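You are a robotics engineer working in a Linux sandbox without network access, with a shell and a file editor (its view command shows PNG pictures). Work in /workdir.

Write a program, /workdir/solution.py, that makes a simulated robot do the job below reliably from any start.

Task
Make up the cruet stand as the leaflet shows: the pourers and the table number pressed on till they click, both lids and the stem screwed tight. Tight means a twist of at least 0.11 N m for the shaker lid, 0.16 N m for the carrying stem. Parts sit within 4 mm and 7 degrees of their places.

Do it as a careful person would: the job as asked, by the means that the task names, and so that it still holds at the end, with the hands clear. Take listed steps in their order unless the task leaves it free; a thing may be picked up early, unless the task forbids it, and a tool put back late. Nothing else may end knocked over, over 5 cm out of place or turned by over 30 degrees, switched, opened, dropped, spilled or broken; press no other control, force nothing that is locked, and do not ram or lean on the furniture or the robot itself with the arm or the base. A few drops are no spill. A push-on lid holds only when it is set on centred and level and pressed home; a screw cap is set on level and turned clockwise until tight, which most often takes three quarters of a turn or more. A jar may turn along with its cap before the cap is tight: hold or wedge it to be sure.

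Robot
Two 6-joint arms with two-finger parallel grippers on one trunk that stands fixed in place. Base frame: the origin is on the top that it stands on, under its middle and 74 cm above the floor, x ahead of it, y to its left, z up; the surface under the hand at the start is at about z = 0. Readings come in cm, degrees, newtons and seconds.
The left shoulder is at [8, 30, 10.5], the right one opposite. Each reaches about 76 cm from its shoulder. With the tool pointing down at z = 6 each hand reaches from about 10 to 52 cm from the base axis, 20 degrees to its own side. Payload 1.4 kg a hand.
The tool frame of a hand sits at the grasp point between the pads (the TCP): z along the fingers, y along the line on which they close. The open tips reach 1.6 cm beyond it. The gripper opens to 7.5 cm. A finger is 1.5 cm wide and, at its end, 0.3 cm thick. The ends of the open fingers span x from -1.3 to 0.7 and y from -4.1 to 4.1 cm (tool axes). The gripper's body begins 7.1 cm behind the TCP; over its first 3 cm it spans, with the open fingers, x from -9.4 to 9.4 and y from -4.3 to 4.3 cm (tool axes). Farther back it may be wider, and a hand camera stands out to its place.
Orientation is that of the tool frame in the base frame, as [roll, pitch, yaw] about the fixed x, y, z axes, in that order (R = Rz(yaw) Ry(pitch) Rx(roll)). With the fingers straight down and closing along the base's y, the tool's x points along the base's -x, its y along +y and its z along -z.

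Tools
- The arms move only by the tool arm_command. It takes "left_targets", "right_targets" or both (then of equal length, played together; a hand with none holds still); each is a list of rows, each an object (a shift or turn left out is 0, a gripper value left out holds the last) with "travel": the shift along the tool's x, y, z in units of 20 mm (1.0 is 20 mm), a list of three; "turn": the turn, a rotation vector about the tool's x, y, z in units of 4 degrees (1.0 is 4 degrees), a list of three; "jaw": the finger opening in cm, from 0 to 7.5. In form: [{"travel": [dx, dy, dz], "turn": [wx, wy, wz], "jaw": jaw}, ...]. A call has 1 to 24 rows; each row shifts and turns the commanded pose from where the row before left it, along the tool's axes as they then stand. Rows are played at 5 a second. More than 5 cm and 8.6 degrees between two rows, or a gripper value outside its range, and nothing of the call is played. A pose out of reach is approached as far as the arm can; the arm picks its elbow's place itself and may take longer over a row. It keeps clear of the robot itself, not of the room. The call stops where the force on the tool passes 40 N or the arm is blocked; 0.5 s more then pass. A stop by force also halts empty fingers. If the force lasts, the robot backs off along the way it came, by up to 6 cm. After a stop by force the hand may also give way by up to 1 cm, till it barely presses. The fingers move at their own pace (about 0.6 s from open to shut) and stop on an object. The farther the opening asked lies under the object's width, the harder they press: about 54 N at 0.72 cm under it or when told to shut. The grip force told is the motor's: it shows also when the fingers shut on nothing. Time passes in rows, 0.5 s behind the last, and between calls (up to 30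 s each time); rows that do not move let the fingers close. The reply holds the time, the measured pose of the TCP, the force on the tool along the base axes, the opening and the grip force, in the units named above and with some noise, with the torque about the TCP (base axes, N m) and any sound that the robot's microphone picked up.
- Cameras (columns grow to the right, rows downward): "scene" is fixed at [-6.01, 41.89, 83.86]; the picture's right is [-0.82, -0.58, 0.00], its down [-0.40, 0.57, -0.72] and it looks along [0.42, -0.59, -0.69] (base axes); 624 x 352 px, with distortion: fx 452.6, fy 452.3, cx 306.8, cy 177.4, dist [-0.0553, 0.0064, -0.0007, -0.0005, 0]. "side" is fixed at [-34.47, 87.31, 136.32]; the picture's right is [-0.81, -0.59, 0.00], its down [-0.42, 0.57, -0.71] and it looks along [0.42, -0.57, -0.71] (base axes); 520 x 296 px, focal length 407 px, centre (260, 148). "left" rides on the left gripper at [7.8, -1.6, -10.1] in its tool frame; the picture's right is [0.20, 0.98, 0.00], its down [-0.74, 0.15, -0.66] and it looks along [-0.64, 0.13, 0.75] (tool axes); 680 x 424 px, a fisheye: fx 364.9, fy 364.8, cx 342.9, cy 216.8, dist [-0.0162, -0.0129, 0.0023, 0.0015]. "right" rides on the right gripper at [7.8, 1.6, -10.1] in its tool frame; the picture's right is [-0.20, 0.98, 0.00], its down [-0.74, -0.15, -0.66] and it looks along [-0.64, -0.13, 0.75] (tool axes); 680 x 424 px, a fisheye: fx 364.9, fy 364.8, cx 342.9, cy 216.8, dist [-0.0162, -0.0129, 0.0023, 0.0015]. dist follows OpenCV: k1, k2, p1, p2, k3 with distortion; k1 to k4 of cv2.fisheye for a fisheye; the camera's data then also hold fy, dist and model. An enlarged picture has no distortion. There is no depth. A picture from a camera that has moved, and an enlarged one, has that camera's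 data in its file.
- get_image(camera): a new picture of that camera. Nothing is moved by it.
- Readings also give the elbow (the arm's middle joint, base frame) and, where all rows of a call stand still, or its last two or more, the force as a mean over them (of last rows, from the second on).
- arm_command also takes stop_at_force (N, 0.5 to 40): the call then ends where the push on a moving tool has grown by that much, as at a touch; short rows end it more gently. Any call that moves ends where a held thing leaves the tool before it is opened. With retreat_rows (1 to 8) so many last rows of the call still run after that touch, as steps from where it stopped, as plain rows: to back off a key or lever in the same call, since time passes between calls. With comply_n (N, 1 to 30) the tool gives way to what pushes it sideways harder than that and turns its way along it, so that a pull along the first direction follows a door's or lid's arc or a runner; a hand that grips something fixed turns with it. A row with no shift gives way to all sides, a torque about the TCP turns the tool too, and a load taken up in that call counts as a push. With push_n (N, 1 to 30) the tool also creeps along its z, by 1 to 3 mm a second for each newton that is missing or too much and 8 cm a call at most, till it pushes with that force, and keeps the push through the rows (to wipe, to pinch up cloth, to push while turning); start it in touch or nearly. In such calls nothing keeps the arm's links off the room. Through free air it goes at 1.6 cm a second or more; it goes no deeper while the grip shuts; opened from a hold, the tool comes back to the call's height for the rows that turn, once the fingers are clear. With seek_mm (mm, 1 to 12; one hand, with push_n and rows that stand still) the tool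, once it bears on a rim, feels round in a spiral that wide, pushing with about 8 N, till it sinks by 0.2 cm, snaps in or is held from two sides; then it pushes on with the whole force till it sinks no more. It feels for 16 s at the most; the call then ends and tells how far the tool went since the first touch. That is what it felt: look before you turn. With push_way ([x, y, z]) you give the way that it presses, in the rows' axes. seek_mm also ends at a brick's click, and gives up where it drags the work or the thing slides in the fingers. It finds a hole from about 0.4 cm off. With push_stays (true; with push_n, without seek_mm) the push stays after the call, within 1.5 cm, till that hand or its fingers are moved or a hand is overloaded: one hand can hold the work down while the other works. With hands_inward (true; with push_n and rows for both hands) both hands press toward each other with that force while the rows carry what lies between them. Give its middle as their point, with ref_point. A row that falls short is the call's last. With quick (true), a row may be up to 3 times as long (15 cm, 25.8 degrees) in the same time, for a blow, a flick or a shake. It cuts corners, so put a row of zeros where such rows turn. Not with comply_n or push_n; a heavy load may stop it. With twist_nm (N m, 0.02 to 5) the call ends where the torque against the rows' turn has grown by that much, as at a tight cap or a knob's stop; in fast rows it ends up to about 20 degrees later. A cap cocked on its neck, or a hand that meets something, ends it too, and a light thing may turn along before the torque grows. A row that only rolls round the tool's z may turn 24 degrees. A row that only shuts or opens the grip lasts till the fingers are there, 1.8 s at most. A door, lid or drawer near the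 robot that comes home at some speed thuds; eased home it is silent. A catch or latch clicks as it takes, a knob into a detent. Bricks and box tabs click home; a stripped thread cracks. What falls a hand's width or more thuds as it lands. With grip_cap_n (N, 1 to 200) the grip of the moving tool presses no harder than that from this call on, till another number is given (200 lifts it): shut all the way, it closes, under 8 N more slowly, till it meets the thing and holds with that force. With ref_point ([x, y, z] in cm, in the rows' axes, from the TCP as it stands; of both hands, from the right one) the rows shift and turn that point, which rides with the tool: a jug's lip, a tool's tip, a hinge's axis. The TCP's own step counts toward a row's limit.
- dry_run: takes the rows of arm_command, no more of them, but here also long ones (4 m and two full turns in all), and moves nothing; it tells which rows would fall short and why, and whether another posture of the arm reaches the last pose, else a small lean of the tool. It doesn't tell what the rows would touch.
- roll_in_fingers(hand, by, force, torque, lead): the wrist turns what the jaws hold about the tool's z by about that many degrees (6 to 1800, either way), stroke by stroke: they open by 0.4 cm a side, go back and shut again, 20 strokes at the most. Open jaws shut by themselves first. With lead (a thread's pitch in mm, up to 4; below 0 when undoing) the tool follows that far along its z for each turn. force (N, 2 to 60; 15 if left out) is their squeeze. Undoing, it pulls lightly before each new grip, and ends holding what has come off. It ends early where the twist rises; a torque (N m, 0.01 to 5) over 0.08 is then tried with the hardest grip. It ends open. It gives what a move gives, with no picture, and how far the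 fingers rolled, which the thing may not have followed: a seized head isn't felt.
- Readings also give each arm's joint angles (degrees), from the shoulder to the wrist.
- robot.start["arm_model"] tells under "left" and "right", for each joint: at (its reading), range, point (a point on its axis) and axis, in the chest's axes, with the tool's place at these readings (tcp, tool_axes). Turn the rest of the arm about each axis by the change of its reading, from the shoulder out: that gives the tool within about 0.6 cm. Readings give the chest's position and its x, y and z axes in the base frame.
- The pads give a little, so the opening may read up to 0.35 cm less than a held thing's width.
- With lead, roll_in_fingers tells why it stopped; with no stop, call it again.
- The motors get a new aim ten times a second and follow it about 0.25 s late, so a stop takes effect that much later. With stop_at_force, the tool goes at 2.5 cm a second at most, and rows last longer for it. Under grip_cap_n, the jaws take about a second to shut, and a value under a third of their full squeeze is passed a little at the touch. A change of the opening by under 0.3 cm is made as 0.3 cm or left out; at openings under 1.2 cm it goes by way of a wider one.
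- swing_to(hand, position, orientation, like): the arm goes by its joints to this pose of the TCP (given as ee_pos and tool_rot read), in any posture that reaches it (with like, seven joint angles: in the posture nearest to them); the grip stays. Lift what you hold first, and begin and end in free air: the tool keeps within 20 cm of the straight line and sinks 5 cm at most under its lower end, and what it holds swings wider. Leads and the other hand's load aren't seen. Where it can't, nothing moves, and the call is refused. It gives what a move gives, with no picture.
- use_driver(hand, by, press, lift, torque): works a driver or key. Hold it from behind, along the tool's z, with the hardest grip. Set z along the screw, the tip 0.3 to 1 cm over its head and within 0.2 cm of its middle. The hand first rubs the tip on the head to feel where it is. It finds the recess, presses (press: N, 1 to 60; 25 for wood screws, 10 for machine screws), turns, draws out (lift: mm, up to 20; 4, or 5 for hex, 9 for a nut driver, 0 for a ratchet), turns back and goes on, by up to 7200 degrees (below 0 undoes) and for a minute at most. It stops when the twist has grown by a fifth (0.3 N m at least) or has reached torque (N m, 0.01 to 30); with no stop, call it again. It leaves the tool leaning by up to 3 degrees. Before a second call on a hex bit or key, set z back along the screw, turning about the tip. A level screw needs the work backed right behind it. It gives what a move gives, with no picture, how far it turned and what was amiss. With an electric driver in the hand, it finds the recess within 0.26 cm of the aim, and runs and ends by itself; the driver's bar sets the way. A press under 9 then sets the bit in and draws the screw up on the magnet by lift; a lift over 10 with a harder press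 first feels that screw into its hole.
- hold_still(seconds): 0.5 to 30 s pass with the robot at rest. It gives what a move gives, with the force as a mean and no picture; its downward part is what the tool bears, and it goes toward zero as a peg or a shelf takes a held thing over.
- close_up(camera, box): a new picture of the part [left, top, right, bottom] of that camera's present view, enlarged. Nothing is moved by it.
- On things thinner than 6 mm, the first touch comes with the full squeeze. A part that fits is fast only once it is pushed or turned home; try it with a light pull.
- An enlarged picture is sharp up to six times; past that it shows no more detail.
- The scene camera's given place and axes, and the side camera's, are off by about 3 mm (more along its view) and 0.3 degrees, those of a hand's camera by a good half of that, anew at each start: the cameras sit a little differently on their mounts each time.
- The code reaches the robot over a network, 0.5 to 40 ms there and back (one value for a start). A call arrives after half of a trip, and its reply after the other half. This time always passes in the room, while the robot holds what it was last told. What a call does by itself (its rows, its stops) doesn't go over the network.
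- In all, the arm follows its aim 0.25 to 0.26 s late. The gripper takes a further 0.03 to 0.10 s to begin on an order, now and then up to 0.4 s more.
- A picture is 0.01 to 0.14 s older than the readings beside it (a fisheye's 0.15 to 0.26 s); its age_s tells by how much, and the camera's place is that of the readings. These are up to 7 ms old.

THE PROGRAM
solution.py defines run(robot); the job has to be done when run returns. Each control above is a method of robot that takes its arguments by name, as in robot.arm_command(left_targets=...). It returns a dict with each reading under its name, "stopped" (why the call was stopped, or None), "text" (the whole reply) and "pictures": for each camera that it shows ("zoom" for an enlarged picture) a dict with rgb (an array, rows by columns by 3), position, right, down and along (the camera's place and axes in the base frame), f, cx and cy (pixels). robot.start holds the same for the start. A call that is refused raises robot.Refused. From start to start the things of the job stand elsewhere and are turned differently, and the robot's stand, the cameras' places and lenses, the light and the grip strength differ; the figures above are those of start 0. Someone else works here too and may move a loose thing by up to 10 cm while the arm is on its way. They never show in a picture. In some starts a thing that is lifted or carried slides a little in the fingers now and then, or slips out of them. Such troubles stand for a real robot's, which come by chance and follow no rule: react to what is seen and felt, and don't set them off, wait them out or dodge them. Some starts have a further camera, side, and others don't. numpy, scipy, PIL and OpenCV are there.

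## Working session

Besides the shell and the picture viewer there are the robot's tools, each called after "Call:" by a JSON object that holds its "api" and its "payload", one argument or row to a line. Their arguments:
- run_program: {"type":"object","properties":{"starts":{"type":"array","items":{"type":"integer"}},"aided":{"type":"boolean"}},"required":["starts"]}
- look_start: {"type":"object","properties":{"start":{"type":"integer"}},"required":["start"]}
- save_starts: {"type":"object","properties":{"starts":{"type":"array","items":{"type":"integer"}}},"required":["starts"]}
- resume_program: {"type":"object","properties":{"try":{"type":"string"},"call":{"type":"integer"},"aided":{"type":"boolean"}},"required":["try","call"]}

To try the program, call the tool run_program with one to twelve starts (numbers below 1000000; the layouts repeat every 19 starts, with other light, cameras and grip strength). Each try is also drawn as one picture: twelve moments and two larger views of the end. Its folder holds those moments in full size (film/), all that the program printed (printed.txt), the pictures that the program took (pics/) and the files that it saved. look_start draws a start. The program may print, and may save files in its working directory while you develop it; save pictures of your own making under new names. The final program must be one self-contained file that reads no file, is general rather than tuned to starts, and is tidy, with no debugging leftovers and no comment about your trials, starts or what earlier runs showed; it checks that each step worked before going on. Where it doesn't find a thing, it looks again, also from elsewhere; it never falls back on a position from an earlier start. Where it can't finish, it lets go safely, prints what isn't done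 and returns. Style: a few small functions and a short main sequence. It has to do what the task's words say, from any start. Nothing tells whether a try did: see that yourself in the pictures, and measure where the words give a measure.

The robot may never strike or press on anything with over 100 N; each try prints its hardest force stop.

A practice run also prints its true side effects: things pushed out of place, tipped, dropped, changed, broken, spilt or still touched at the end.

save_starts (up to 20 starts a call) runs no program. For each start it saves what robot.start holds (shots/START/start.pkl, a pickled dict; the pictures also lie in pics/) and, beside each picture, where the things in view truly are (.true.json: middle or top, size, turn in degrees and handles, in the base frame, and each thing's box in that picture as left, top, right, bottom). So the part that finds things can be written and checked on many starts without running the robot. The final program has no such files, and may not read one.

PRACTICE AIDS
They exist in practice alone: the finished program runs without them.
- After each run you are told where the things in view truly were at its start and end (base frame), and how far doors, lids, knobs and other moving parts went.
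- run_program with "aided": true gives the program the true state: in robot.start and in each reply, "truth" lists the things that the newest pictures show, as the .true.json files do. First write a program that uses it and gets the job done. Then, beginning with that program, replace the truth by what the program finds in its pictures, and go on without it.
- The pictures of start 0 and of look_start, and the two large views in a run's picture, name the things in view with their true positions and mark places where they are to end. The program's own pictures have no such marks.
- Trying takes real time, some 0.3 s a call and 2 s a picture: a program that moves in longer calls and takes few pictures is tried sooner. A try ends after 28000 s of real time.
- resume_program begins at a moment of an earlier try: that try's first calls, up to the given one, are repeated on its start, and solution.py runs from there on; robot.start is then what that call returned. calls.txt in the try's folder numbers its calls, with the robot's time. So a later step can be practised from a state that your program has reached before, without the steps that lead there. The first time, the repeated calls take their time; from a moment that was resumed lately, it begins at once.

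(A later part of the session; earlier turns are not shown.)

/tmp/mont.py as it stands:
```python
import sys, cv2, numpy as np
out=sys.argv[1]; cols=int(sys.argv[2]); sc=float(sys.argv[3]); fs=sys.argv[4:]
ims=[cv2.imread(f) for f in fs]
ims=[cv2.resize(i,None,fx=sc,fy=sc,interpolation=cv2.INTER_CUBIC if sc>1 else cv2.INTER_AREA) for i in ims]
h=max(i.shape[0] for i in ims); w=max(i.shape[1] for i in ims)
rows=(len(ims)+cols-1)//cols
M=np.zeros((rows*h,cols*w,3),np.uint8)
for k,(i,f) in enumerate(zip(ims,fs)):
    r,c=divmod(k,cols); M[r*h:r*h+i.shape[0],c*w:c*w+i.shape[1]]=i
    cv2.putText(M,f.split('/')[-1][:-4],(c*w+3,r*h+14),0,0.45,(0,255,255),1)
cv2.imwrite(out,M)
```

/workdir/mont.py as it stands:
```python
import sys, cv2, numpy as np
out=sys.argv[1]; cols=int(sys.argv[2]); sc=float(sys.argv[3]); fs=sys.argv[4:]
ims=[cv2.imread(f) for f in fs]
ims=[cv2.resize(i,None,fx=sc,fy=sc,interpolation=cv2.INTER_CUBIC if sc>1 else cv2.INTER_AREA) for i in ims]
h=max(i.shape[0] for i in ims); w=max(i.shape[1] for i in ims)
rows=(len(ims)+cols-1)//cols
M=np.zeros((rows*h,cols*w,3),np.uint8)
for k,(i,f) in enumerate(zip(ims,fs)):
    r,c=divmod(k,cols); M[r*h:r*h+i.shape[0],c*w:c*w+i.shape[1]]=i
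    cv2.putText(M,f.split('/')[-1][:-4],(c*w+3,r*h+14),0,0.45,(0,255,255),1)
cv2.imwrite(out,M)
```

```bash
cd /workdir/runs; grep -n -E "^\[(38[0-9]|39[0-9]|40[0-9]|41[0-9])\|" 026_start149/log.txt | cut -c1-260; echo; grep -n -E "^\[(57[0-9]|58[0-9]|59[0-9]|6[0-4][0-9])\|" 026_start147/log.txt | cut -c1-260
```

```text
326:[382|674] look 189 left |u|=3.5 stand:0.41/171 first_tray:0.79/41 second_tray:0.72/102 leaflet:0.74/57 oil_cruet:0.65/50 vinegar_cruet:0.42/26 pepper_shaker:0.69/22 stem:0.50/62 first_pourer:0.70/24 salt_shaker:0.63/26 second_pourer:0.74/27 table_number:0.
327:[382|674] look 190 right |u|=3.9 stand:0.45/58 second_tray:0.86/31 toothpick_holder:0.18/30 first_pourer:0.52/48 f:0.39/23 f:0.57/19
328:[382|674] look 191 scene |u|=2.0 second_tray:0.84/21 toothpick_holder:0.49/74 first_pourer:0.73/32
329:[382|674]   confirm first pourer 0.2 [0.7  0.52 0.73] [ 0.35  0.07 -0.16] tilt 1/0
330:[384|676] look 192 left |u|=3.0 stand:0.54/121 first_tray:0.72/4 second_tray:0.79/102 leaflet:0.72/46 oil_cruet:0.54/52 vinegar_cruet:0.42/28 toothpick_holder:0.45/33 stem:0.42/63 first_pourer:0.73/49 salt_shaker:0.53/8 f:0.68/64 f:0.59/63 f:0.30/17 f:0.45
331:[386|679] look 193 left |u|=2.6 stand:0.67/92 second_tray:0.78/89 leaflet:0.72/43 oil_cruet:0.46/59 vinegar_cruet:0.50/32 toothpick_holder:0.48/45 stem:0.44/61 first_pourer:0.70/51 f:0.69/64 f:0.63/63 f:0.30/15
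332:[386|679]   hover first pourer [ 0.38  0.06 -0.16] tilt 1/0 miss [ 0.59  0.12  0.13  0.09 -0.18  0.06] sd [0.35 0.34 0.12 0.05 0.03 0.03]
333:[388|682]   gripped first pourer 2.12 55.0 [ 0.38  0.16 -0.16] tilt 1/0
334:[388|682] DROPPED first pourer [36.44, 30.78, 6.56] 0.46 None
335:[389|686]   call l {} pos [36.44, 30.78, 6.56] F [-0.1, -0.2, 0.4] M [-0.01, -0.01, -0.02] {'stopped': 'the held thing has left the tool'}
336:[389|686] TROUBLE the first pourer is not where it was
337:[390|686] look 194 left |u|=8.5 stand:0.30/84 second_tray:0.71/95 leaflet:0.74/36 oil_cruet:0.37/57 vinegar_cruet:0.52/23 toothpick_holder:0.51/33 stem:0.47/59 f:0.48/76 f:0.62/63 f:0.14/11
338:[391|686] look 195 right |u|=5.1 stand:0.58/82 first_tray:0.81/22 second_tray:0.49/60 leaflet:0.82/46 oil_cruet:0.58/53 vinegar_cruet:0.28/85 toothpick_holder:0.06/25 stem:0.53/66 f:0.64/17 f:0.44/25 f:0.76/66 f:0.60/66
339:[392|686] look 196 scene |u|=2.2 stand:0.65/124 second_tray:0.38/123 leaflet:0.87/27 oil_cruet:0.37/3 toothpick_holder:0.05/15 second_pourer:0.78/19 table_number:0.00/15
340:[392|686] located first pourer 0.44/0.19 [ 2.04 -0.45 -1.95] tilt 90/19 axis -30 -77.0
341:[394|694] look 197 left |u|=6.9 stand:0.28/134 second_tray:0.63/103 leaflet:0.60/54 oil_cruet:0.53/45 vinegar_cruet:0.45/3 stem:0.62/29 f:0.52/75 f:0.71/63
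342:[396|696] look 198 left |u|=3.4 second_tray:0.76/94 leaflet:0.61/26 f:0.37/75 f:0.66/54
343:[398|700] look 199 right |u|=5.7 stand:0.47/215 first_tray:0.84/61 second_tray:0.78/84 leaflet:0.76/40 vinegar_cruet:0.64/44 toothpick_holder:0.47/21 pepper_shaker:0.62/22 stem:0.65/42 salt_shaker:0.84/43 second_pourer:0.61/29 table_number:0.62/38 f:0.64/6
344:[400|703] look 200 right |u|=5.8 stand:0.40/231 first_tray:0.83/99 second_tray:0.67/74 leaflet:0.63/52 oil_cruet:0.67/32 vinegar_cruet:0.60/45 toothpick_holder:0.37/22 pepper_shaker:0.66/48 stem:0.57/74 salt_shaker:0.81/46 first_lid:0.68/5 second_pourer:0.
345:[401|703] look 201 scene |u|=1.3 stand:0.66/125 second_tray:0.35/85 leaflet:0.88/19 oil_cruet:0.40/4 toothpick_holder:0.09/4 second_pourer:0.78/19
346:[401|703] located first pourer 0.25/0.22 [ 12.32  -9.6  -16.05] tilt 90/21 axis -30 -16.0
347:[403|715] look 202 left |u|=6.1 stand:0.43/219 first_tray:0.90/31 second_tray:0.48/109 leaflet:0.66/52 oil_cruet:0.66/45 vinegar_cruet:0.60/39 toothpick_holder:0.00/8 stem:0.66/71 salt_shaker:0.80/21 second_pourer:0.45/27 f:0.50/76 f:0.69/63
348:[405|718] look 203 left |u|=2.9 second_tray:0.72/48 f:0.33/75 f:0.59/54
349:[407|721] look 204 right |u|=5.2 stand:0.46/207 first_tray:0.78/50 second_tray:0.79/88 leaflet:0.75/35 oil_cruet:0.72/16 vinegar_cruet:0.64/45 toothpick_holder:0.45/22 pepper_shaker:0.61/5 stem:0.60/72 salt_shaker:0.84/43 second_pourer:0.64/29 table_number
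350:[409|725] look 205 right |u|=5.4 stand:0.47/256 first_tray:0.85/101 second_tray:0.70/75 leaflet:0.59/50 oil_cruet:0.60/40 vinegar_cruet:0.56/12 toothpick_holder:0.15/3 pepper_shaker:0.62/50 stem:0.56/59 salt_shaker:0.81/47 second_lid:0.07/4 second_pourer:0
351:[410|725] look 206 scene |u|=2.9 stand:0.60/226 first_tray:0.85/92 second_tray:0.36/78 leaflet:0.91/75 oil_cruet:0.53/28 vinegar_cruet:0.56/23 pepper_shaker:0.69/21 stem:0.71/48 salt_shaker:0.80/28 first_lid:0.65/15 second_lid:0.52/13 second_pourer:0.80/21
352:[410|725] located first pourer 0.32/0.21 [ 28.61 -11.36   0.35] tilt 90/90 axis -165 71.0
353:[413|752] look 207 left |u|=1.5 second_tray:0.72/48 f:0.42/75 f:0.64/63
354:[414|752] look 208 right |u|=2.2 leaflet:0.89/27 vinegar_cruet:0.25/37 f:0.76/66 f:0.87/63
355:[415|752] look 209 scene |u|=3.0 stand:0.57/235 first_tray:0.87/85 second_tray:0.14/23 leaflet:0.86/66 oil_cruet:0.51/32 vinegar_cruet:0.53/28 pepper_shaker:0.73/29 stem:0.75/51 salt_shaker:0.78/20 first_lid:0.56/17 second_lid:0.38/14 second_pourer:0.84/23
356:[415|752] located first pourer 0.31/0.18 [ 28.54 -12.03  -0.05] tilt 90/90 axis -180 71.0
357:[417|759] look 210 left |u|=7.6 stand:0.40/209 first_tray:0.91/102 second_tray:0.62/119 leaflet:0.54/37 oil_cruet:0.23/6 vinegar_cruet:0.55/38 toothpick_holder:0.16/16 pepper_shaker:0.67/24 stem:0.39/31 salt_shaker:0.66/25 first_lid:0.52/12 second_lid:0.45
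358:[419|762] look 211 left |u|=4.8 stand:0.43/220 first_tray:0.89/32 second_tray:0.49/107 leaflet:0.70/44 oil_cruet:0.64/45 vinegar_cruet:0.57/39 toothpick_holder:0.03/5 stem:0.60/73 salt_shaker:0.76/28 second_pourer:0.53/27 f:0.49/76 f:0.68/63 f:0.37/20

578:[570|857] look 352 right |u|=4.7 stand:0.36/94 first_tray:0.71/109 leaflet:0.76/31 vinegar_cruet:0.18/11 salt_shaker:0.80/34 first_lid:0.37/37 second_lid:0.45/23 second_pourer:0.71/55 f:0.60/67 f:0.67/68
579:[570|857] look 353 left |u|=5.3 stand:0.71/34 first_tray:0.68/48 vinegar_cruet:0.27/33 pepper_shaker:0.55/61 stem:0.36/27 salt_shaker:0.65/79 first_lid:0.00/7 second_pourer:0.37/56 f:0.58/15 f:0.60/47 f:0.05/4
580:[570|857] look 354 scene |u|=1.4 pepper_shaker:0.59/43 first_lid:0.54/43 second_lid:0.50/22 f:0.28/19
581:[570|857]   confirm salt shaker 0.2 [0.8  0.65] [ 0.74  0.75 -0.08] tilt 0/0
582:[572|862] look 355 right |u|=3.6 stand:0.24/7 first_tray:0.77/86 leaflet:0.87/16 vinegar_cruet:0.18/57 pepper_shaker:0.63/55 salt_shaker:0.64/76 first_lid:0.48/33 second_lid:0.37/28 second_pourer:0.60/46 f:0.53/67 f:0.69/68
583:[574|864] look 356 right |u|=4.0 stand:0.38/18 first_tray:0.72/77 leaflet:0.83/16 vinegar_cruet:0.10/33 pepper_shaker:0.53/56 salt_shaker:0.43/74 first_lid:0.48/41 second_lid:0.37/31 second_pourer:0.20/6 f:0.43/67 f:0.71/68
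584:[574|864]   hover salt shaker [ 0.73  0.75 -0.09] tilt 0/0 miss [-0.11  0.47 -0.08  0.07  0.16 -0.08] sd [0.17 0.14 0.14 0.04 0.04 0.03]
585:[576|868]   gripped salt shaker 3.7 60.0 [ 0.73  0.75 -0.09] tilt 0/0
586:[578|870] look 357 right |u|=3.5 stand:0.43/12 first_tray:0.75/68 leaflet:0.79/21 vinegar_cruet:0.15/25 pepper_shaker:0.51/57 salt_shaker:0.57/79 first_lid:0.52/31 second_lid:0.42/26 f:0.41/49 f:0.48/52
587:[579|875] DROPPED salt shaker [29.3, -23.84, 16.46] 0.0 None
588:[580|881]   call r {} pos [29.3, -23.84, 16.46] F [-1.0, -0.2, -0.4] M [0.05, 0.01, -0.01] {'stopped': 'the held thing has left the tool'}
589:[580|881] TROUBLE the salt shaker is not where it was
590:[581|881] look 358 left |u|=2.3 second_tray:0.89/79 leaflet:0.73/22 f:0.70/61 f:0.72/63
591:[582|881] look 359 right |u|=4.5 first_tray:0.77/119 leaflet:0.84/39 vinegar_cruet:0.45/38 pepper_shaker:0.04/55 stem:0.76/33 second_lid:0.38/22 second_pourer:0.58/41 f:0.44/39 f:0.28/38
592:[583|881] look 360 scene |u|=2.7 stand:0.62/235 first_tray:0.86/124 second_tray:0.68/7 leaflet:0.93/67 oil_cruet:0.58/23 vinegar_cruet:0.61/17 pepper_shaker:0.48/15 stem:0.67/51 first_pourer:0.81/20 first_lid:0.69/13 second_lid:0.48/6 table_number:0.90/30 
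593:[583|881] located salt shaker 0.57/0.29 [-0.13  2.18  1.1 ] tilt 0/90 yaw 0 16.0
594:[583|881] PLAN salt shaker 2.6 right 45 0 stand [0. 0. 1.] [-3.8  6.2  0.9]
595:[587|888] look 361 right |u|=3.8 first_tray:0.77/127 leaflet:0.81/30 vinegar_cruet:0.42/45 pepper_shaker:0.06/45 second_lid:0.32/31 second_pourer:0.49/41 salt_shaker:0.31/46 f:0.58/66 f:0.58/68
596:[587|888] look 362 scene |u|=2.5 first_tray:0.89/36 vinegar_cruet:0.32/33 pepper_shaker:0.14/34 first_lid:0.46/31 second_lid:0.25/13 second_pourer:0.83/41 salt_shaker:0.06/84 f:0.59/33
597:[587|888]   confirm salt shaker 0.2 [0.31 0.06] [-1.01  2.36  1.05] tilt 0/90
598:[587|888] look 363 right |u|=3.5 first_tray:0.78/127 leaflet:0.81/30 vinegar_cruet:0.42/45 pepper_shaker:0.07/46 second_lid:0.31/31 second_pourer:0.49/41 salt_shaker:0.32/43 f:0.58/66 f:0.58/68
599:[587|888] look 364 scene |u|=2.5 first_tray:0.89/36 vinegar_cruet:0.32/33 pepper_shaker:0.13/36 first_lid:0.46/31 second_lid:0.28/12 second_pourer:0.83/41 salt_shaker:0.05/87 f:0.59/33
600:[587|888]   confirm salt shaker 1 [0.32 0.05] [-1.11  2.46  1.1 ] tilt 0/90
601:[587|888] look 365 scene |u|=2.9 first_tray:0.89/36 vinegar_cruet:0.32/33 pepper_shaker:0.17/28 first_lid:0.44/31 second_lid:0.27/13 second_pourer:0.83/41 salt_shaker:0.46/78 f:0.63/32
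602:[587|888] look 366 right |u|=3.3 first_tray:0.77/127 leaflet:0.83/30 vinegar_cruet:0.43/47 pepper_shaker:0.07/45 second_lid:0.32/28 second_pourer:0.48/41 salt_shaker:0.11/50 f:0.58/67 f:0.58/68
603:[587|888]   confirm salt shaker 1 [0.46 0.11] [0.41 1.87 1.09] tilt 1/90
604:[589|891] look 367 right |u|=4.3 first_tray:0.77/118 leaflet:0.86/22 vinegar_cruet:0.20/13 pepper_shaker:0.31/37 first_lid:0.35/36 second_lid:0.26/28 salt_shaker:0.14/75 f:0.53/67 f:0.51/66
605:[591|893] look 368 right |u|=5.4 stand:0.22/10 first_tray:0.60/116 leaflet:0.48/21 pepper_shaker:0.07/34 first_lid:0.29/44 second_lid:0.30/30 salt_shaker:0.20/71 f:0.53/67 f:0.52/68
606:[593|893] look 369 right |u|=4.4 stand:0.16/10 first_tray:0.60/118 leaflet:0.52/21 pepper_shaker:0.06/34 first_lid:0.32/42 second_lid:0.31/29 salt_shaker:0.16/70 f:0.47/67 f:0.54/68
607:[593|893] look 370 scene |u|=4.3 first_tray:0.88/33 vinegar_cruet:0.32/46 pepper_shaker:0.05/4 stem:0.23/11 first_lid:0.40/18 second_lid:0.21/9 second_pourer:0.85/55 salt_shaker:0.40/47 f:0.05/12
608:[593|893]   confirm salt shaker 0.2 [0.16 0.4 ] [0.65 1.96 1.13] tilt 1/90
609:[593|893] look 371 right |u|=4.2 stand:0.15/10 first_tray:0.61/117 leaflet:0.53/21 pepper_shaker:0.05/34 first_lid:0.32/44 second_lid:0.30/31 salt_shaker:0.23/71 f:0.48/67 f:0.54/68
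610:[593|893] look 372 scene |u|=2.4 first_tray:0.88/33 vinegar_cruet:0.32/46 pepper_shaker:0.05/4 stem:0.23/11 first_lid:0.41/18 second_lid:0.22/9 second_pourer:0.85/55 salt_shaker:0.06/45 f:0.05/12
611:[593|893]   confirm salt shaker 1 [0.23 0.06] [0.98 1.8  1.12] tilt 1/90
612:[593|893] look 373 scene |u|=2.5 first_tray:0.88/33 vinegar_cruet:0.32/46 pepper_shaker:0.05/4 stem:0.23/11 first_lid:0.41/18 second_lid:0.28/12 second_pourer:0.85/55 salt_shaker:0.63/44 f:0.05/13
613:[593|893] look 374 right |u|=4.2 stand:0.15/10 first_tray:0.61/120 leaflet:0.52/21 pepper_shaker:0.06/34 first_lid:0.32/42 second_lid:0.31/29 salt_shaker:0.19/68 f:0.48/67 f:0.54/68
614:[593|893]   confirm salt shaker 1 [0.63 0.19] [0.51 1.66 1.12] tilt 1/90
615:[593|893]   hover salt shaker [0.51 1.66 1.12] tilt 1/90 miss [-0.66  0.81 -0.93  0.14  0.18  0.01] sd [0.47 0.32 0.12 0.06 0.08 0.04]
616:[595|898]   gripped salt shaker 3.56 59.7 [-0.09  1.86  1.12] tilt 1/90
617:[597|900] look 375 right |u|=4.7 stand:0.21/8 first_tray:0.75/114 leaflet:0.86/21 pepper_shaker:0.20/14 first_lid:0.45/32 second_lid:0.37/30 salt_shaker:0.32/73 f:0.48/49 f:0.47/48
618:[601|914]   helper left [-13.84   3.49   6.37  81.08 -34.55  90.96] [ 0.09 -7.93 34.08] 0.0
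619:[602|914] look 376 left |u|=3.5 stand:0.33/172 first_tray:0.80/65 second_tray:0.81/77 leaflet:0.74/65 oil_cruet:0.37/30 vinegar_cruet:0.01/5 pepper_shaker:0.23/10 first_lid:0.40/4 table_number:0.62/29 salt_shaker:0.16/38 f:0.40/63 f:0.60/63 f:0.34/9 f:0.55
620:[605|914] look 377 right |u|=4.8 stand:0.45/223 first_tray:0.85/69 second_tray:0.83/67 leaflet:0.73/51 oil_cruet:0.41/25 vinegar_cruet:0.40/60 pepper_shaker:0.44/16 stem:0.45/46 second_pourer:0.55/38 salt_shaker:0.24/75 f:0.15/5 f:0.56/66 f:0.72/46 f:0.69/
621:[605|914] look 378 left |u|=4.7 stand:0.40/285 first_tray:0.82/33 second_tray:0.88/19 oil_cruet:0.37/21 vinegar_cruet:0.04/7 first_lid:0.43/16 table_number:0.55/47 salt_shaker:0.24/23 f:0.63/36 f:0.70/30
622:[605|914] look 379 scene |u|=2.6 stand:0.42/74 oil_cruet:0.53/15 stem:0.57/24 first_pourer:0.95/14 table_number:0.00/49 salt_shaker:0.29/34 f:0.75/39
623:[605|914]   confirm stand 0.2 [0.45 0.4  0.42] [ 0.35  0.76 -0.07] tilt 1/0
624:[609|918] look 380 right |u|=4.4 stand:0.43/306 first_tray:0.89/47 second_tray:0.76/70 leaflet:0.76/43 oil_cruet:0.57/21 vinegar_cruet:0.34/67 stem:0.47/49 first_pourer:0.74/27 second_pourer:0.41/21 salt_shaker:0.15/76 f:0.73/59 f:0.85/46 f:0.65/48
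625:[609|918] look 381 left |u|=4.9 stand:0.33/212 first_tray:0.65/28 oil_cruet:0.35/19 vinegar_cruet:0.05/10 pepper_shaker:0.01/12 table_number:0.56/53 salt_shaker:0.11/65 f:0.57/40 f:0.67/33 f:0.56/56
626:[609|918] look 382 scene |u|=1.9 stand:0.07/7 oil_cruet:0.57/13 stem:0.17/8 first_pourer:0.88/29 table_number:0.00/36 salt_shaker:0.03/4 f:0.29/24
627:[609|918]   confirm salt shaker 0.2 [0.15 0.11] [-1.3   0.93  1.56] tilt 1/95
628:[609|918] look 383 right |u|=4.6 stand:0.42/308 first_tray:0.89/47 second_tray:0.76/70 leaflet:0.75/43 vinegar_cruet:0.34/67 stem:0.47/49 first_pourer:0.76/26 second_pourer:0.44/21 salt_shaker:0.29/80 f:0.73/59 f:0.83/42 f:0.63/47
629:[609|918] look 384 left |u|=5.1 stand:0.33/225 first_tray:0.63/27 oil_cruet:0.29/20 vinegar_cruet:0.05/10 pepper_shaker:0.01/12 table_number:0.56/53 salt_shaker:0.11/61 f:0.57/40 f:0.67/33 f:0.29/12 f:0.56/56
630:[609|918] look 385 scene |u|=1.8 stand:0.09/7 oil_cruet:0.55/13 stem:0.17/8 first_pourer:0.88/29 table_number:0.00/36 f:0.29/24
631:[609|918]   confirm salt shaker 1 [0.29 0.11] [-1.88  0.88  1.92] tilt 1/95
632:[609|918] look 386 scene |u|=1.8 stand:0.07/7 oil_cruet:0.49/16 stem:0.26/6 first_pourer:0.89/32 table_number:0.00/36 salt_shaker:0.00/4 f:0.59/23
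633:[609|918] look 387 left |u|=5.0 stand:0.33/221 first_tray:0.64/27 oil_cruet:0.35/20 vinegar_cruet:0.05/10 pepper_shaker:0.01/12 table_number:0.56/53 salt_shaker:0.08/59 f:0.57/40 f:0.67/33 f:0.58/7 f:0.62/56
634:[609|918] look 388 right |u|=7.6 stand:0.42/306 first_tray:0.86/47 second_tray:0.76/70 leaflet:0.75/43 vinegar_cruet:0.37/67 stem:0.47/49 first_pourer:0.76/26 second_pourer:0.41/21 salt_shaker:0.26/74 f:0.74/59 f:0.83/43 f:0.63/47
635:[609|918]   confirm salt shaker 1 [0.08 0.26] [-1.85  0.89  1.86] tilt 2/95
636:[613|923] look 389 right |u|=4.0 stand:0.34/296 first_tray:0.90/40 second_tray:0.76/72 leaflet:0.78/40 oil_cruet:0.66/19 vinegar_cruet:0.32/62 stem:0.51/37 table_number:0.79/19 second_pourer:0.15/5 salt_shaker:0.26/80 f:0.84/50 f:0.79/40 f:0.67/47
637:[613|923] look 390 left |u|=4.2 stand:0.25/182 first_tray:0.70/6 second_tray:0.87/19 oil_cruet:0.07/19 vinegar_cruet:0.05/10 pepper_shaker:0.03/5 table_number:0.53/50 salt_shaker:0.10/58 f:0.54/37 f:0.75/31 f:0.48/17 f:0.54/59
638:[613|923] look 391 scene |u|=0.0 stem:0.09/7 first_pourer:0.02/17 table_number:0.00/25 f:0.05/6
639:[616|923] look 392 right |u|=3.5 stand:0.36/294 first_tray:0.90/40 second_tray:0.75/72 leaflet:0.75/40 oil_cruet:0.60/19 vinegar_cruet:0.32/62 stem:0.49/37 table_number:0.82/19 second_pourer:0.15/5 salt_shaker:0.25/78 f:0.84/50 f:0.78/40 f:0.66/47
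640:[616|923] look 393 left |u|=4.3 stand:0.25/182 first_tray:0.72/6 second_tray:0.85/19 oil_cruet:0.05/19 vinegar_cruet:0.01/10 pepper_shaker:0.01/5 table_number:0.53/50 salt_shaker:0.10/58 f:0.56/37 f:0.73/31 f:0.29/12 f:0.53/59
641:[616|923] look 394 scene |u|=0.0 stem:0.07/7 first_pourer:0.02/14 table_number:0.00/23 f:0.10/6
642:[616|923]   confirm salt shaker 0.2 [0.25 0.1 ] [-1.92  0.85  1.87] tilt 2/92
643:[616|923] look 395 right |u|=4.0 stand:0.35/297 first_tray:0.89/40 second_tray:0.75/72 leaflet:0.75/40 oil_cruet:0.68/18 vinegar_cruet:0.32/62 stem:0.49/37 table_number:0.82/19 second_pourer:0.15/5 salt_shaker:0.32/79 f:0.84/51 f:0.79/43 f:0.67/48
644:[616|923] look 396 left |u|=4.2 stand:0.26/181 first_tray:0.72/6 second_tray:0.86/19 oil_cruet:0.06/19 vinegar_cruet:0.01/10 pepper_shaker:0.01/5 table_number:0.53/50 salt_shaker:0.17/54 f:0.55/37 f:0.73/31 f:0.32/12 f:0.53/59
645:[616|923] look 397 scene |u|=0.0 stem:0.07/7 first_pourer:0.02/14 table_number:0.00/23 salt_shaker:0.03/4 f:0.10/6
646:[616|923]   confirm salt shaker 1 [0.32 0.17] [-1.69  0.93  1.67] tilt 8/92
647:[616|923] look 398 scene |u|=0.0 stand:0.07/4 oil_cruet:0.01/13 stem:0.06/3 first_pourer:0.03/21 table_number:0.00/23 salt_shaker:0.00/3 f:0.00/4
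648:[616|923] look 399 left |u|=4.1 stand:0.25/179 first_tray:0.72/6 second_tray:0.85/19 oil_cruet:0.04/19 vinegar_cruet:0.01/10 pepper_shaker:0.01/5 table_number:0.53/50 salt_shaker:0.18/55 f:0.55/37 f:0.73/31 f:0.30/13 f:0.67/60
649:[616|923] look 400 right |u|=5.7 stand:0.35/293 first_tray:0.88/38 second_tray:0.75/72 leaflet:0.76/40 oil_cruet:0.69/18 vinegar_cruet:0.32/60 stem:0.49/37 table_number:0.82/19 second_pourer:0.12/5 salt_shaker:0.26/79 f:0.83/51 f:0.78/42 f:0.66/47
650:[616|923]   confirm salt shaker 1 [0.18 0.26] [-1.83  0.9   1.77] tilt 3/92
651:[616|923]   align salt shaker [-1.69  0.93  1.67] tilt 8/92 | [ 0.33  0.74 -0.07] tilt 1/0 off [0.14 0.45 0.59] tilt 8.6 sd [0.44 0.43 1.89 0.04 0.04 0.03]
652:[620|930] look 401 right |u|=4.2 stand:0.39/322 first_tray:0.89/46 second_tray:0.75/71 leaflet:0.70/30 oil_cruet:0.36/18 vinegar_cruet:0.30/57 stem:0.37/31 table_number:0.35/3 second_pourer:0.37/6 salt_shaker:0.27/78 f:0.88/32 f:0.64/45 f:0.67/47
653:[620|930] look 402 left |u|=4.6 stand:0.30/176 first_tray:0.83/15 second_tray:0.86/19 oil_cruet:0.08/20 vinegar_cruet:0.00/10 pepper_shaker:0.01/5 table_number:0.54/50 salt_shaker:0.08/56 f:0.57/37 f:0.60/33 f:0.38/12 f:0.53/70
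654:[620|930] look 403 scene |u|=1.1 stand:0.52/21 oil_cruet:0.05/7 first_pourer:0.00/8 table_number:0.00/33
655:[623|930] look 404 right |u|=4.4 stand:0.41/322 first_tray:0.89/46 second_tray:0.74/71 leaflet:0.71/30 oil_cruet:0.38/18 vinegar_cruet:0.28/57 stem:0.35/30 table_number:0.27/3 second_pourer:0.36/5 salt_shaker:0.31/78 f:0.89/32 f:0.68/45 f:0.66/47
656:[623|930] look 405 left |u|=4.9 stand:0.29/177 first_tray:0.68/16 second_tray:0.85/19 oil_cruet:0.04/19 vinegar_cruet:0.00/10 pepper_shaker:0.01/5 table_number:0.56/50 salt_shaker:0.07/58 f:0.59/37 f:0.68/31 f:0.44/12 f:0.52/71
657:[623|930] look 406 scene |u|=1.1 stand:0.47/21 oil_cruet:0.02/7 first_pourer:0.07/8 table_number:0.00/33
658:[623|930]   confirm salt shaker 0.2 [0.31 0.07] [-1.49  0.91  1.67] tilt 1/95
659:[623|930] look 407 right |u|=4.6 stand:0.41/322 first_tray:0.89/46 second_tray:0.75/71 leaflet:0.72/31 oil_cruet:0.43/19 vinegar_cruet:0.28/57 stem:0.35/30 table_number:0.29/3 second_pourer:0.39/6 salt_shaker:0.24/77 f:0.89/32 f:0.72/50 f:0.66/46
660:[623|930] look 408 left |u|=5.1 stand:0.29/173 first_tray:0.77/16 second_tray:0.85/19 oil_cruet:0.04/19 vinegar_cruet:0.00/10 pepper_shaker:0.01/5 table_number:0.56/50 salt_shaker:0.18/60 f:0.56/37 f:0.68/31 f:0.35/9 f:0.51/70
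661:[623|930] look 409 scene |u|=1.2 stand:0.56/21 oil_cruet:0.02/7 first_pourer:0.07/8 table_number:0.00/35
662:[623|930]   confirm salt shaker 1 [0.24 0.18] [-1.13  0.98  1.44] tilt 6/95
663:[623|930] look 410 scene |u|=1.3 stand:0.66/21 oil_cruet:0.01/4 first_pourer:0.07/8 table_number:0.00/33
664:[623|930] look 411 left |u|=4.8 stand:0.33/158 first_tray:0.73/15 second_tray:0.85/19 oil_cruet:0.05/19 vinegar_cruet:0.00/10 pepper_shaker:0.01/5 table_number:0.56/50 salt_shaker:0.15/62 f:0.59/37 f:0.68/31 f:0.54/7 f:0.52/70
665:[623|930] look 412 right |u|=5.1 stand:0.40/324 first_tray:0.89/46 second_tray:0.75/71 leaflet:0.71/33 oil_cruet:0.41/21 vinegar_cruet:0.27/57 stem:0.36/31 table_number:0.34/3 second_pourer:0.38/6 salt_shaker:0.19/73 f:0.91/32 f:0.72/51 f:0.66/48
666:[623|930]   confirm salt shaker 1 [0.15 0.19] [-0.64  1.03  1.35] tilt 4/95
667:[623|930]   align salt shaker [-1.49  0.91  1.67] tilt 1/95 | [ 0.34  0.75 -0.07] tilt 1/0 off [-0.12 -0.01  0.67] tilt 0.4 sd [0.83 0.74 1.79 0.06 0.07 0.05]
668:[627|937] look 413 right |u|=4.2 stand:0.39/323 first_tray:0.89/46 second_tray:0.71/72 leaflet:0.72/30 oil_cruet:0.41/18 vinegar_cruet:0.31/59 stem:0.39/33 table_number:0.20/4 second_pourer:0.35/6 salt_shaker:0.33/78 f:0.85/33 f:0.73/46 f:0.61/47
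669:[627|937] look 414 left |u|=5.0 stand:0.28/177 first_tray:0.84/15 second_tray:0.86/19 oil_cruet:0.08/19 vinegar_cruet:0.00/10 pepper_shaker:0.02/6 table_number:0.54/50 salt_shaker:0.13/55 f:0.63/37 f:0.61/33 f:0.42/12 f:0.51/71
670:[627|937] look 415 scene |u|=1.3 stand:0.61/19 first_pourer:0.11/8 table_number:0.00/33
671:[627|937]   align salt shaker [-1.54  0.88  1.71] tilt 1/92 | [ 0.34  0.75 -0.07] tilt 1/0 off [-0.15  0.03  0.61] tilt 0.2 sd [0.42 0.38 1.73 0.03 0.03 0.03]
672:[631|941] look 416 right |u|=3.6 stand:0.40/319 first_tray:0.90/47 second_tray:0.73/72 leaflet:0.74/30 oil_cruet:0.50/18 vinegar_cruet:0.27/57 stem:0.42/32 table_number:0.37/3 second_pourer:0.29/6 salt_shaker:0.29/79 f:0.87/32 f:0.69/43 f:0.59/46
673:[631|941] look 417 left |u|=4.6 stand:0.28/174 first_tray:0.82/15 second_tray:0.86/19 oil_cruet:0.10/19 vinegar_cruet:0.01/12 pepper_shaker:0.02/5 table_number:0.56/50 salt_shaker:0.09/55 f:0.58/37 f:0.15/33 f:0.38/12 f:0.51/71
674:[631|941] look 418 scene |u|=1.2 stand:0.56/19 first_pourer:0.07/7 table_number:0.00/35
675:[634|941] look 419 right |u|=3.6 stand:0.39/318 first_tray:0.89/47 second_tray:0.71/72 leaflet:0.74/30 oil_cruet:0.46/18 vinegar_cruet:0.32/58 stem:0.42/32 table_number:0.60/3 second_pourer:0.31/6 salt_shaker:0.33/79 f:0.87/32 f:0.73/46 f:0.59/46
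676:[634|941] look 420 left |u|=4.4 stand:0.27/178 first_tray:0.70/15 second_tray:0.87/19 oil_cruet:0.08/19 vinegar_cruet:0.00/10 pepper_shaker:0.01/5 table_number:0.58/50 salt_shaker:0.11/52 f:0.53/37 f:0.24/33 f:0.45/13 f:0.49/71
677:[634|941] look 421 scene |u|=1.0 stand:0.42/19 first_pourer:0.09/7 table_number:0.00/35
678:[634|941]   confirm salt shaker 0.2 [0.33 0.11] [-1.58  0.89  1.7 ] tilt 1/92
679:[634|941] look 422 right |u|=3.5 stand:0.39/318 first_tray:0.89/47 second_tray:0.72/72 leaflet:0.74/30 oil_cruet:0.48/20 vinegar_cruet:0.32/58 stem:0.42/32 table_number:0.63/3 second_pourer:0.31/6 salt_shaker:0.37/78 f:0.86/33 f:0.72/46 f:0.60/47
680:[634|941] look 423 left |u|=4.8 stand:0.28/171 first_tray:0.70/15 second_tray:0.87/19 oil_cruet:0.08/19 vinegar_cruet:0.00/10 pepper_shaker:0.01/5 table_number:0.56/51 salt_shaker:0.13/60 f:0.54/37 f:0.24/33 f:0.39/12 f:0.48/71
681:[634|941] look 424 scene |u|=1.0 stand:0.47/19 first_pourer:0.09/7 table_number:0.00/35
682:[634|941]   confirm salt shaker 1 [0.37 0.13] [-1.08  0.88  1.36] tilt 2/92
683:[634|941] look 425 scene |u|=1.0 stand:0.42/19 first_pourer:0.09/7 table_number:0.00/35 salt_shaker:0.00/4
684:[634|941] look 426 left |u|=4.2 stand:0.27/177 first_tray:0.70/15 second_tray:0.87/19 oil_cruet:0.08/19 vinegar_cruet:0.00/10 pepper_shaker:0.01/5 table_number:0.56/51 salt_shaker:0.16/55 f:0.54/37 f:0.20/33 f:0.36/12 f:0.50/71
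685:[634|941] look 427 right |u|=5.1 stand:0.39/317 first_tray:0.89/47 second_tray:0.71/72 leaflet:0.75/30 oil_cruet:0.44/18 vinegar_cruet:0.31/58 stem:0.42/33 table_number:0.39/3 second_pourer:0.29/6 salt_shaker:0.25/78 f:0.87/33 f:0.72/46 f:0.60/46
686:[634|941]   confirm salt shaker 1 [0.16 0.25] [-1.43  0.88  1.71] tilt 0/92
687:[634|941]   align salt shaker [-1.58  0.89  1.7 ] tilt 1/92 | [ 0.34  0.75 -0.08] tilt 1/0 off [-0.21  0.05  0.7 ] tilt 0.1 sd [0.67 0.61 1.64 0.04 0.05 0.04]
688:[635|948]   call r {} pos [28.65, -1.88, 6.95] F [-1.5, 0.4, -0.1] M [-0.01, 0.06, 0.02] {'stopped': 'stopped in row 7 (right hand): the held thing left the tool; the commanded pose is now the measured one'}
689:[635|948] TROUBLE the salt shaker is not where it was
690:[636|948] look 428 left |u|=5.6 stand:0.22/159 first_tray:0.81/48 second_tray:0.74/77 leaflet:0.75/64 oil_cruet:0.34/31 pepper_shaker:0.22/11 table_number:0.62/29 f:0.29/64 f:0.51/63 f:0.41/27 f:0.43/46
691:[637|948] look 429 right |u|=6.6 stand:0.36/362 first_tray:0.90/49 second_tray:0.78/79 leaflet:0.74/42 oil_cruet:0.00/18 vinegar_cruet:0.31/55 stem:0.46/55 table_number:0.59/15 second_pourer:0.39/7 f:0.84/45 f:0.61/39 f:0.56/38
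692:[638|948] look 430 scene |u|=0.9 first_tray:0.86/58 second_tray:0.65/9 leaflet:0.82/41 toothpick_holder:0.57/6 first_pourer:0.54/10 first_lid:0.60/12 second_lid:0.58/4 table_number:0.00/16 second_pourer:0.56/7 f:0.74/3 f:0.40/4
693:[638|948] located salt shaker 0.20/0.19 [ 5.12  4.54 -2.3 ] tilt 90/57 axis 0 62.0
694:[642|962] look 431 left |u|=4.1 stand:0.43/159 first_tray:0.88/55 second_tray:0.84/110 leaflet:0.66/43 oil_cruet:0.55/35 vinegar_cruet:0.46/17 stem:0.68/56 first_pourer:0.48/25 first_lid:0.47/10 second_lid:0.53/9 table_number:0.78/35 second_pourer:0.49/10 
695:[644|965] look 432 left |u|=3.4 stand:0.44/202 first_tray:0.91/60 second_tray:0.86/104 leaflet:0.71/44 oil_cruet:0.59/36 vinegar_cruet:0.47/29 pepper_shaker:0.53/23 stem:0.69/66 first_pourer:0.65/26 first_lid:0.54/11 table_number:0.83/31 second_pourer:0.64
696:[646|969] look 433 right |u|=5.0 stand:0.40/306 first_tray:0.49/57 second_tray:0.89/115 leaflet:0.73/46 oil_cruet:0.74/17 vinegar_cruet:0.61/40 toothpick_holder:0.44/23 pepper_shaker:0.08/13 stem:0.68/82 table_number:0.51/35 second_pourer:0.67/31 f:0.43/13
697:[648|972] look 434 right |u|=5.5 stand:0.39/310 first_tray:0.77/103 second_tray:0.91/102 leaflet:0.71/53 oil_cruet:0.56/36 vinegar_cruet:0.49/34 toothpick_holder:0.46/20 pepper_shaker:0.06/48 stem:0.60/81 first_pourer:0.67/27 second_pourer:0.69/19 f:0.60/4
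698:[649|972] look 435 scene |u|=1.5 first_tray:0.91/49 second_tray:0.77/51 leaflet:0.85/30 toothpick_holder:0.55/6 pepper_shaker:0.05/10 first_lid:0.73/13 second_lid:0.46/11 f:0.65/4 f:0.53/26
699:[649|972] located salt shaker 0.20/0.18 [ 0.59  4.82 -1.2 ] tilt 0/57 yaw 0 62.0
```

```bash
cd /workdir/runs; python3 ../mont.py ../tmp/m.png 3 0.8 026_start147/v359_right.jpg 026_start147/v360_scene.jpg 026_start147/v362_scene.jpg 026_start149/v194_left.jpg 026_start149/v196_scene.jpg 026_start149/v197_left.jpg
```

```text
(no output)
```

View /workdir/tmp/m.png

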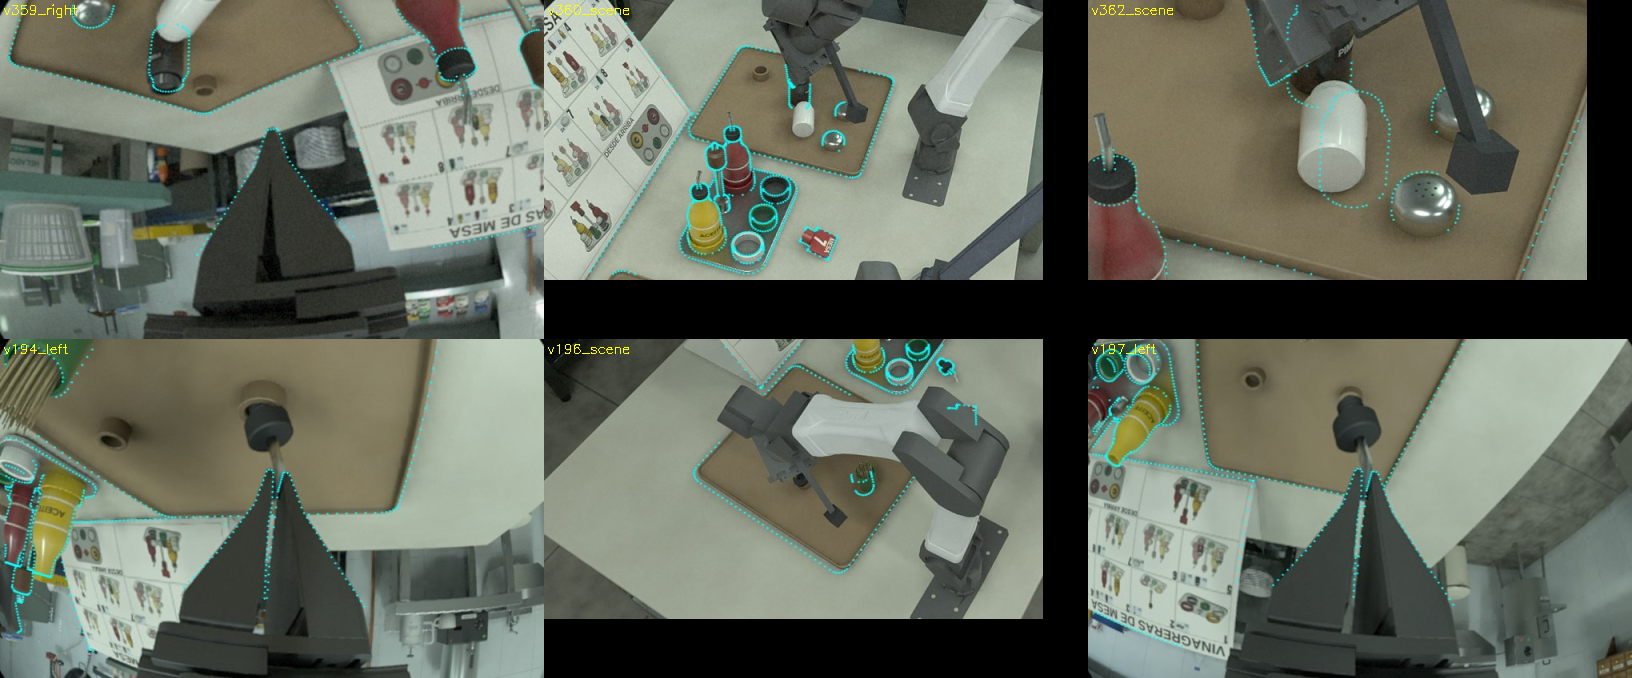

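```bash
cd /workdir/runs; awk -F'[][|]' '$2>=385 && $2<=560' 026_start147/log.txt | grep -v " look " | cut -c1-230
```

```text
[385|643]   call l {} pos [35.52, -1.82, 13.86] F [-1.2, 0.3, 13.9] M [-0.02, 0.0, 0.03] {'heard': 'snap'}
[385|643]   ## pushed 16 [-1.2, 0.3, 13.9] [-0.02, 0.0, 0.03] z 13.86 2.41 [35.9, -1.3, 13.0] -103 0 | [36.0, -1.3, 6.2] -127 0 | [ 0.31  0.7  -0.08] tilt 1/0
[388|647]   ## done [0.5, 0.2, -0.6] [-0.03, -0.04, 0.01] z 18.52 4.19 [36.0, -1.3, 13.0] -103 0 | [36.0, -1.3, 6.2] -127 0 | [ 0.21  0.7  -0.08] tilt 1/0
[393|652] located second pourer 0.46/0.20 [-0.    0.52 -0.05] tilt 90/90 axis -120 150.0
[395|652]   confirm second pourer 0.2 [0.78] [ 0.15  0.51 -0.02] tilt 86/90
[395|652] PLAN second pourer 7.8 right -45 0 vinegar cruet [0. 0. 1.] [0.   0.   9.15]
[398|658]   confirm second pourer 0.2 [0.77] [ 0.18  0.59 -0.13] tilt 86/90
[404|664]   confirm second pourer 0.2 [0.14] [ 0.46  1.06 -0.86] tilt 87/90
[404|664]   confirm second pourer 1 [0.46] [ 0.94  1.78 -0.69] tilt 87/90
[404|664]   hover second pourer [ 0.94  1.78 -0.69] tilt 87/90 miss [-2.04  0.64 -2.05 -0.97  0.01  0.55] sd [2.   1.63 6.66 0.09 0.08 0.29]
[406|667]   hover second pourer [ 0.75  1.49 -0.6 ] tilt 86/90 miss [-0.3   0.44 -0.86  0.27 -0.01 -0.18] sd [1.29 1.61 6.53 0.08 0.06 0.21]
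[408|670]   hover second pourer [ 0.69  1.38 -0.56] tilt 86/90 miss [-0.66  0.39 -0.34  0.24 -0.04 -0.04] sd [1.1  1.59 6.51 0.07 0.05 0.18]
[410|674]   gripped second pourer 2.11 59.3 [ 0.49  1.48 -0.46] tilt 86/90
[415|700]   helper left [-53.16 -13.07  -5.85  73.6   -3.94   5.91] [ -0.04 -10.42  41.61] 0.0
[419|700]   confirm vinegar cruet 0.2 [0.04 0.37 0.  ] [ 0.62  0.63 -0.12] tilt 1/0
[419|700]   confirm vinegar cruet 1 [0.05 0.38 0.  ] [ 0.63  0.62 -0.12] tilt 1/0
[419|700]   confirm vinegar cruet 1 [0.   0.39 0.  ] [ 0.66  0.61 -0.12] tilt 1/0
[423|705]   confirm second pourer 0.2 [0.4  0.07] [ 0.73  0.55 -0.85] tilt 1/6
[423|705]   confirm second pourer 1 [0.51 0.07] [ 0.73  0.51 -0.42] tilt 7/6
[423|705]   confirm second pourer 1 [0.4  0.34] [0.57 0.91 0.08] tilt 8/6
[427|710]   align second pourer [ 0.64  0.74 -0.1 ] tilt 2/4 | [ 0.62  0.66 -0.12] tilt 1/0 off [ 0.1  -0.05  0.82] tilt 0.8 sd [0.7  1.05 5.04 0.05 0.04 0.04]
[431|714]   align second pourer [ 0.7   0.67 -0.05] tilt 1/3 | [ 0.62  0.66 -0.12] tilt 1/0 off [-0.12  0.03  0.37] tilt 0.4 sd [0.62 0.96 4.75 0.05 0.04 0.04]
[435|717]   align second pourer [ 0.65  0.74 -0.1 ] tilt 1/3 | [ 0.62  0.67 -0.12] tilt 1/0 off [-0.05 -0.08  0.82] tilt 0.1 sd [0.55 0.87 4.45 0.05 0.04 0.03]
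[439|721]   align second pourer [ 0.67  0.68 -0.06] tilt 1/3 | [ 0.62  0.68 -0.12] tilt 1/0 off [0.07 0.15 0.75] tilt 0.1 sd [0.5  0.81 4.17 0.05 0.03 0.03]
[441|726]   down second pourer 1.07 [ 0.66  0.73 -0.3 ] tilt 2/5 [0.6, 0.5, 4.7]
[443|729] TROUBLE the second pourer did not go into its place
[444|731]   helper left [-65.98   1.08  -8.79  64.32  11.74 -17.68] [ 0.33 -8.11 33.94] 0.0
[448|731]   confirm vinegar cruet 0.2 [0.28 0.54] [ 0.56  0.62 -0.12] tilt 1/0
[448|731]   confirm vinegar cruet 1 [0.29 0.54] [ 0.56  0.62 -0.12] tilt 1/0
[448|731]   confirm vinegar cruet 1 [0.54 0.28] [ 0.56  0.63 -0.12] tilt 1/0
[452|735]   confirm second pourer 0.2 [0.54 0.5  0.69] [ 0.57  0.8  -0.05] tilt 0/3
[456|738]   align second pourer [ 0.58  0.75 -0.04] tilt 1/3 | [ 0.54  0.63 -0.12] tilt 1/0 off [-0.05  0.28  0.98] tilt 0.2 sd [0.31 0.42 3.72 0.04 0.03 0.03]
[460|742]   align second pourer [ 0.59  0.73 -0.07] tilt 1/3 | [ 0.54  0.63 -0.12] tilt 1/0 off [-0.22 -0.05  0.74] tilt 0.3 sd [0.29 0.39 3.6  0.04 0.03 0.03]
[464|745]   align second pourer [ 0.61  0.75 -0.02] tilt 1/3 | [ 0.54  0.63 -0.12] tilt 1/0 off [0.08 0.06 0.7 ] tilt 0.2 sd [0.28 0.36 3.49 0.04 0.03 0.03]
[468|749]   align second pourer [ 0.59  0.79 -0.06] tilt 1/3 | [ 0.54  0.63 -0.12] tilt 1/0 off [ 0.06 -0.1   0.66] tilt 0.2 sd [0.27 0.33 3.41 0.04 0.03 0.03]
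[470|754]   down second pourer 1.06 [ 0.5   0.84 -0.31] tilt 2/5 [0.7, -0.9, 5.0]
[472|757] TROUBLE the second pourer did not go into its place
[473|759]   helper left [-53.52  11.53 -11.78  55.55  -3.5    5.1 ] [-0.09 -6.41 26.02] 0.0
[477|759]   confirm vinegar cruet 0.2 [0.38] [ 0.63  0.65 -0.12] tilt 1/0
[477|759]   confirm vinegar cruet 1 [0.37] [ 0.63  0.65 -0.12] tilt 1/0
[477|759]   confirm vinegar cruet 1 [0.36] [ 0.63  0.65 -0.12] tilt 1/0
[481|763]   confirm second pourer 0.2 [0.39 0.43] [ 0.62  0.68 -0.01] tilt 1/3
[485|766]   align second pourer [ 0.64  0.75 -0.06] tilt 1/2 | [ 0.63  0.64 -0.12] tilt 1/0 off [-0.07  0.24  1.26] tilt 0.3 sd [0.23 0.49 2.97 0.05 0.03 0.03]
[489|770]   align second pourer [ 0.64  0.79 -0.09] tilt 1/2 | [ 0.63  0.64 -0.12] tilt 1/0 off [ 0.04 -0.11  0.74] tilt 0.2 sd [0.22 0.44 2.89 0.04 0.03 0.03]
[493|774]   align second pourer [ 0.65  0.73 -0.07] tilt 1/2 | [ 0.62  0.65 -0.12] tilt 1/0 off [-0.07  0.03  0.65] tilt 0.3 sd [0.21 0.41 2.82 0.04 0.03 0.03]
[495|778]   down second pourer 1.17 [ 0.58  0.76 -0.2 ] tilt 3/5 [-0.4, -1.1, 5.6]
[497|781] TROUBLE the second pourer did not go into its place
[498|784]   helper left [-66.16  20.28 -23.92  63.47  19.93 -30.81] [ 0.3  -6.74 25.52] 0.0
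[502|784]   confirm vinegar cruet 0.2 [0.33 0.53] [ 0.67  0.64 -0.12] tilt 1/0
[506|786]   confirm second pourer 0.2 [0.43 0.46 0.68] [ 0.57  0.79 -0.04] tilt 2/2
[510|789]   align second pourer [ 0.53  0.77 -0.06] tilt 1/1 | [ 0.63  0.66 -0.12] tilt 1/0 off [0.03 0.25 0.96] tilt 0.2 sd [0.22 0.36 2.58 0.04 0.03 0.03]
[514|793]   align second pourer [ 0.51  0.75 -0.09] tilt 1/1 | [ 0.63  0.66 -0.12] tilt 1/0 off [-0.11 -0.09  0.63] tilt 0.3 sd [0.21 0.3  2.51 0.03 0.03 0.03]
[518|796]   align second pourer [ 0.53  0.8  -0.06] tilt 1/1 | [ 0.63  0.66 -0.12] tilt 1/0 off [ 0.13 -0.04  0.66] tilt 0.0 sd [0.2  0.28 2.46 0.03 0.03 0.03]
[522|800]   align second pourer [ 0.56  0.76 -0.04] tilt 0/1 | [ 0.62  0.66 -0.12] tilt 1/0 off [-0.02  0.02  0.78] tilt 0.1 sd [0.2  0.25 2.4  0.03 0.03 0.02]
[524|805]   down second pourer 1.19 [ 0.58  0.8  -0.18] tilt 3/4 [0.8, -1.3, 5.1]
[526|808] TROUBLE the second pourer did not go into its place
[533|816]   helper left [-41.31   2.39 -10.82  68.26 -18.92  28.41] [ 0.13 -8.15 34.01] 0.0
[537|816]   confirm vinegar cruet 0.2 [0.42] [ 0.54  0.7  -0.11] tilt 1/0
[541|819]   confirm second pourer 0.2 [0.37 0.48] [ 0.57  0.73 -0.1 ] tilt 0/1
[545|823]   align second pourer [ 0.51  0.74 -0.09] tilt 1/1 | [ 0.53  0.69 -0.11] tilt 1/0 off [-0.1   0.16  1.13] tilt 0.5 sd [0.19 0.61 2.11 0.05 0.03 0.03]
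[549|826]   align second pourer [ 0.57  0.73 -0.13] tilt 0/1 | [ 0.53  0.68 -0.11] tilt 1/0 off [ 0.08 -0.04  0.59] tilt 0.3 sd [0.17 0.53 2.05 0.05 0.03 0.03]
[553|830]   align second pourer [ 0.55  0.69 -0.13] tilt 1/2 | [ 0.53  0.68 -0.11] tilt 1/0 off [0.04 0.02 0.68] tilt 0.3 sd [0.16 0.49 2.02 0.04 0.02 0.03]
[555|834]   down second pourer 0.96 [ 0.58  0.74 -0.2 ] tilt 1/3 [0.7, 1.0, 3.5]
[556|836]   ## pushed 8 [0.1, -0.2, 8.7] [-0.05, -0.09, 0.01] z 12.35 2.31 [35.8, -13.7, 13.9] -45 3 | [35.9, -13.6, 6.2] -14 0 | [ 0.68  0.73 -0.22] tilt 1/3
[557|838]   ## pushed 12 [1.6, -0.5, 11.8] [0.02, -0.08, 0.02] z 12.26 2.31 [35.8, -13.7, 13.9] -44 4 | [35.9, -13.6, 6.2] -14 0 | [ 0.68  0.73 -0.22] tilt 1/4
[558|839]   ## pushed 16 [0.4, -0.1, 15.9] [0.04, -0.19, -0.04] z 12.16 2.31 [35.8, -13.7, 13.8] -44 4 | [35.9, -13.6, 6.2] -14 0 | [ 0.68  0.73 -0.12] tilt 1/4
[559|841]   ## pushed 20 [1.6, 2.1, 17.1] [0.24, 0.0, 0.11] z 11.88 2.31 [35.7, -13.7, 13.6] -44 5 | [35.9, -13.6, 6.2] -14 0 | [0.78 0.73 0.08] tilt 1/5
[560|842]   ## pushed 24 [1.8, 2.1, 22.5] [0.18, 0.09, 0.08] z 11.53 2.31 [35.7, -13.7, 13.5] -44 5 | [35.9, -13.6, 6.2] -14 0 | [0.78 0.73 0.18] tilt 1/5
```

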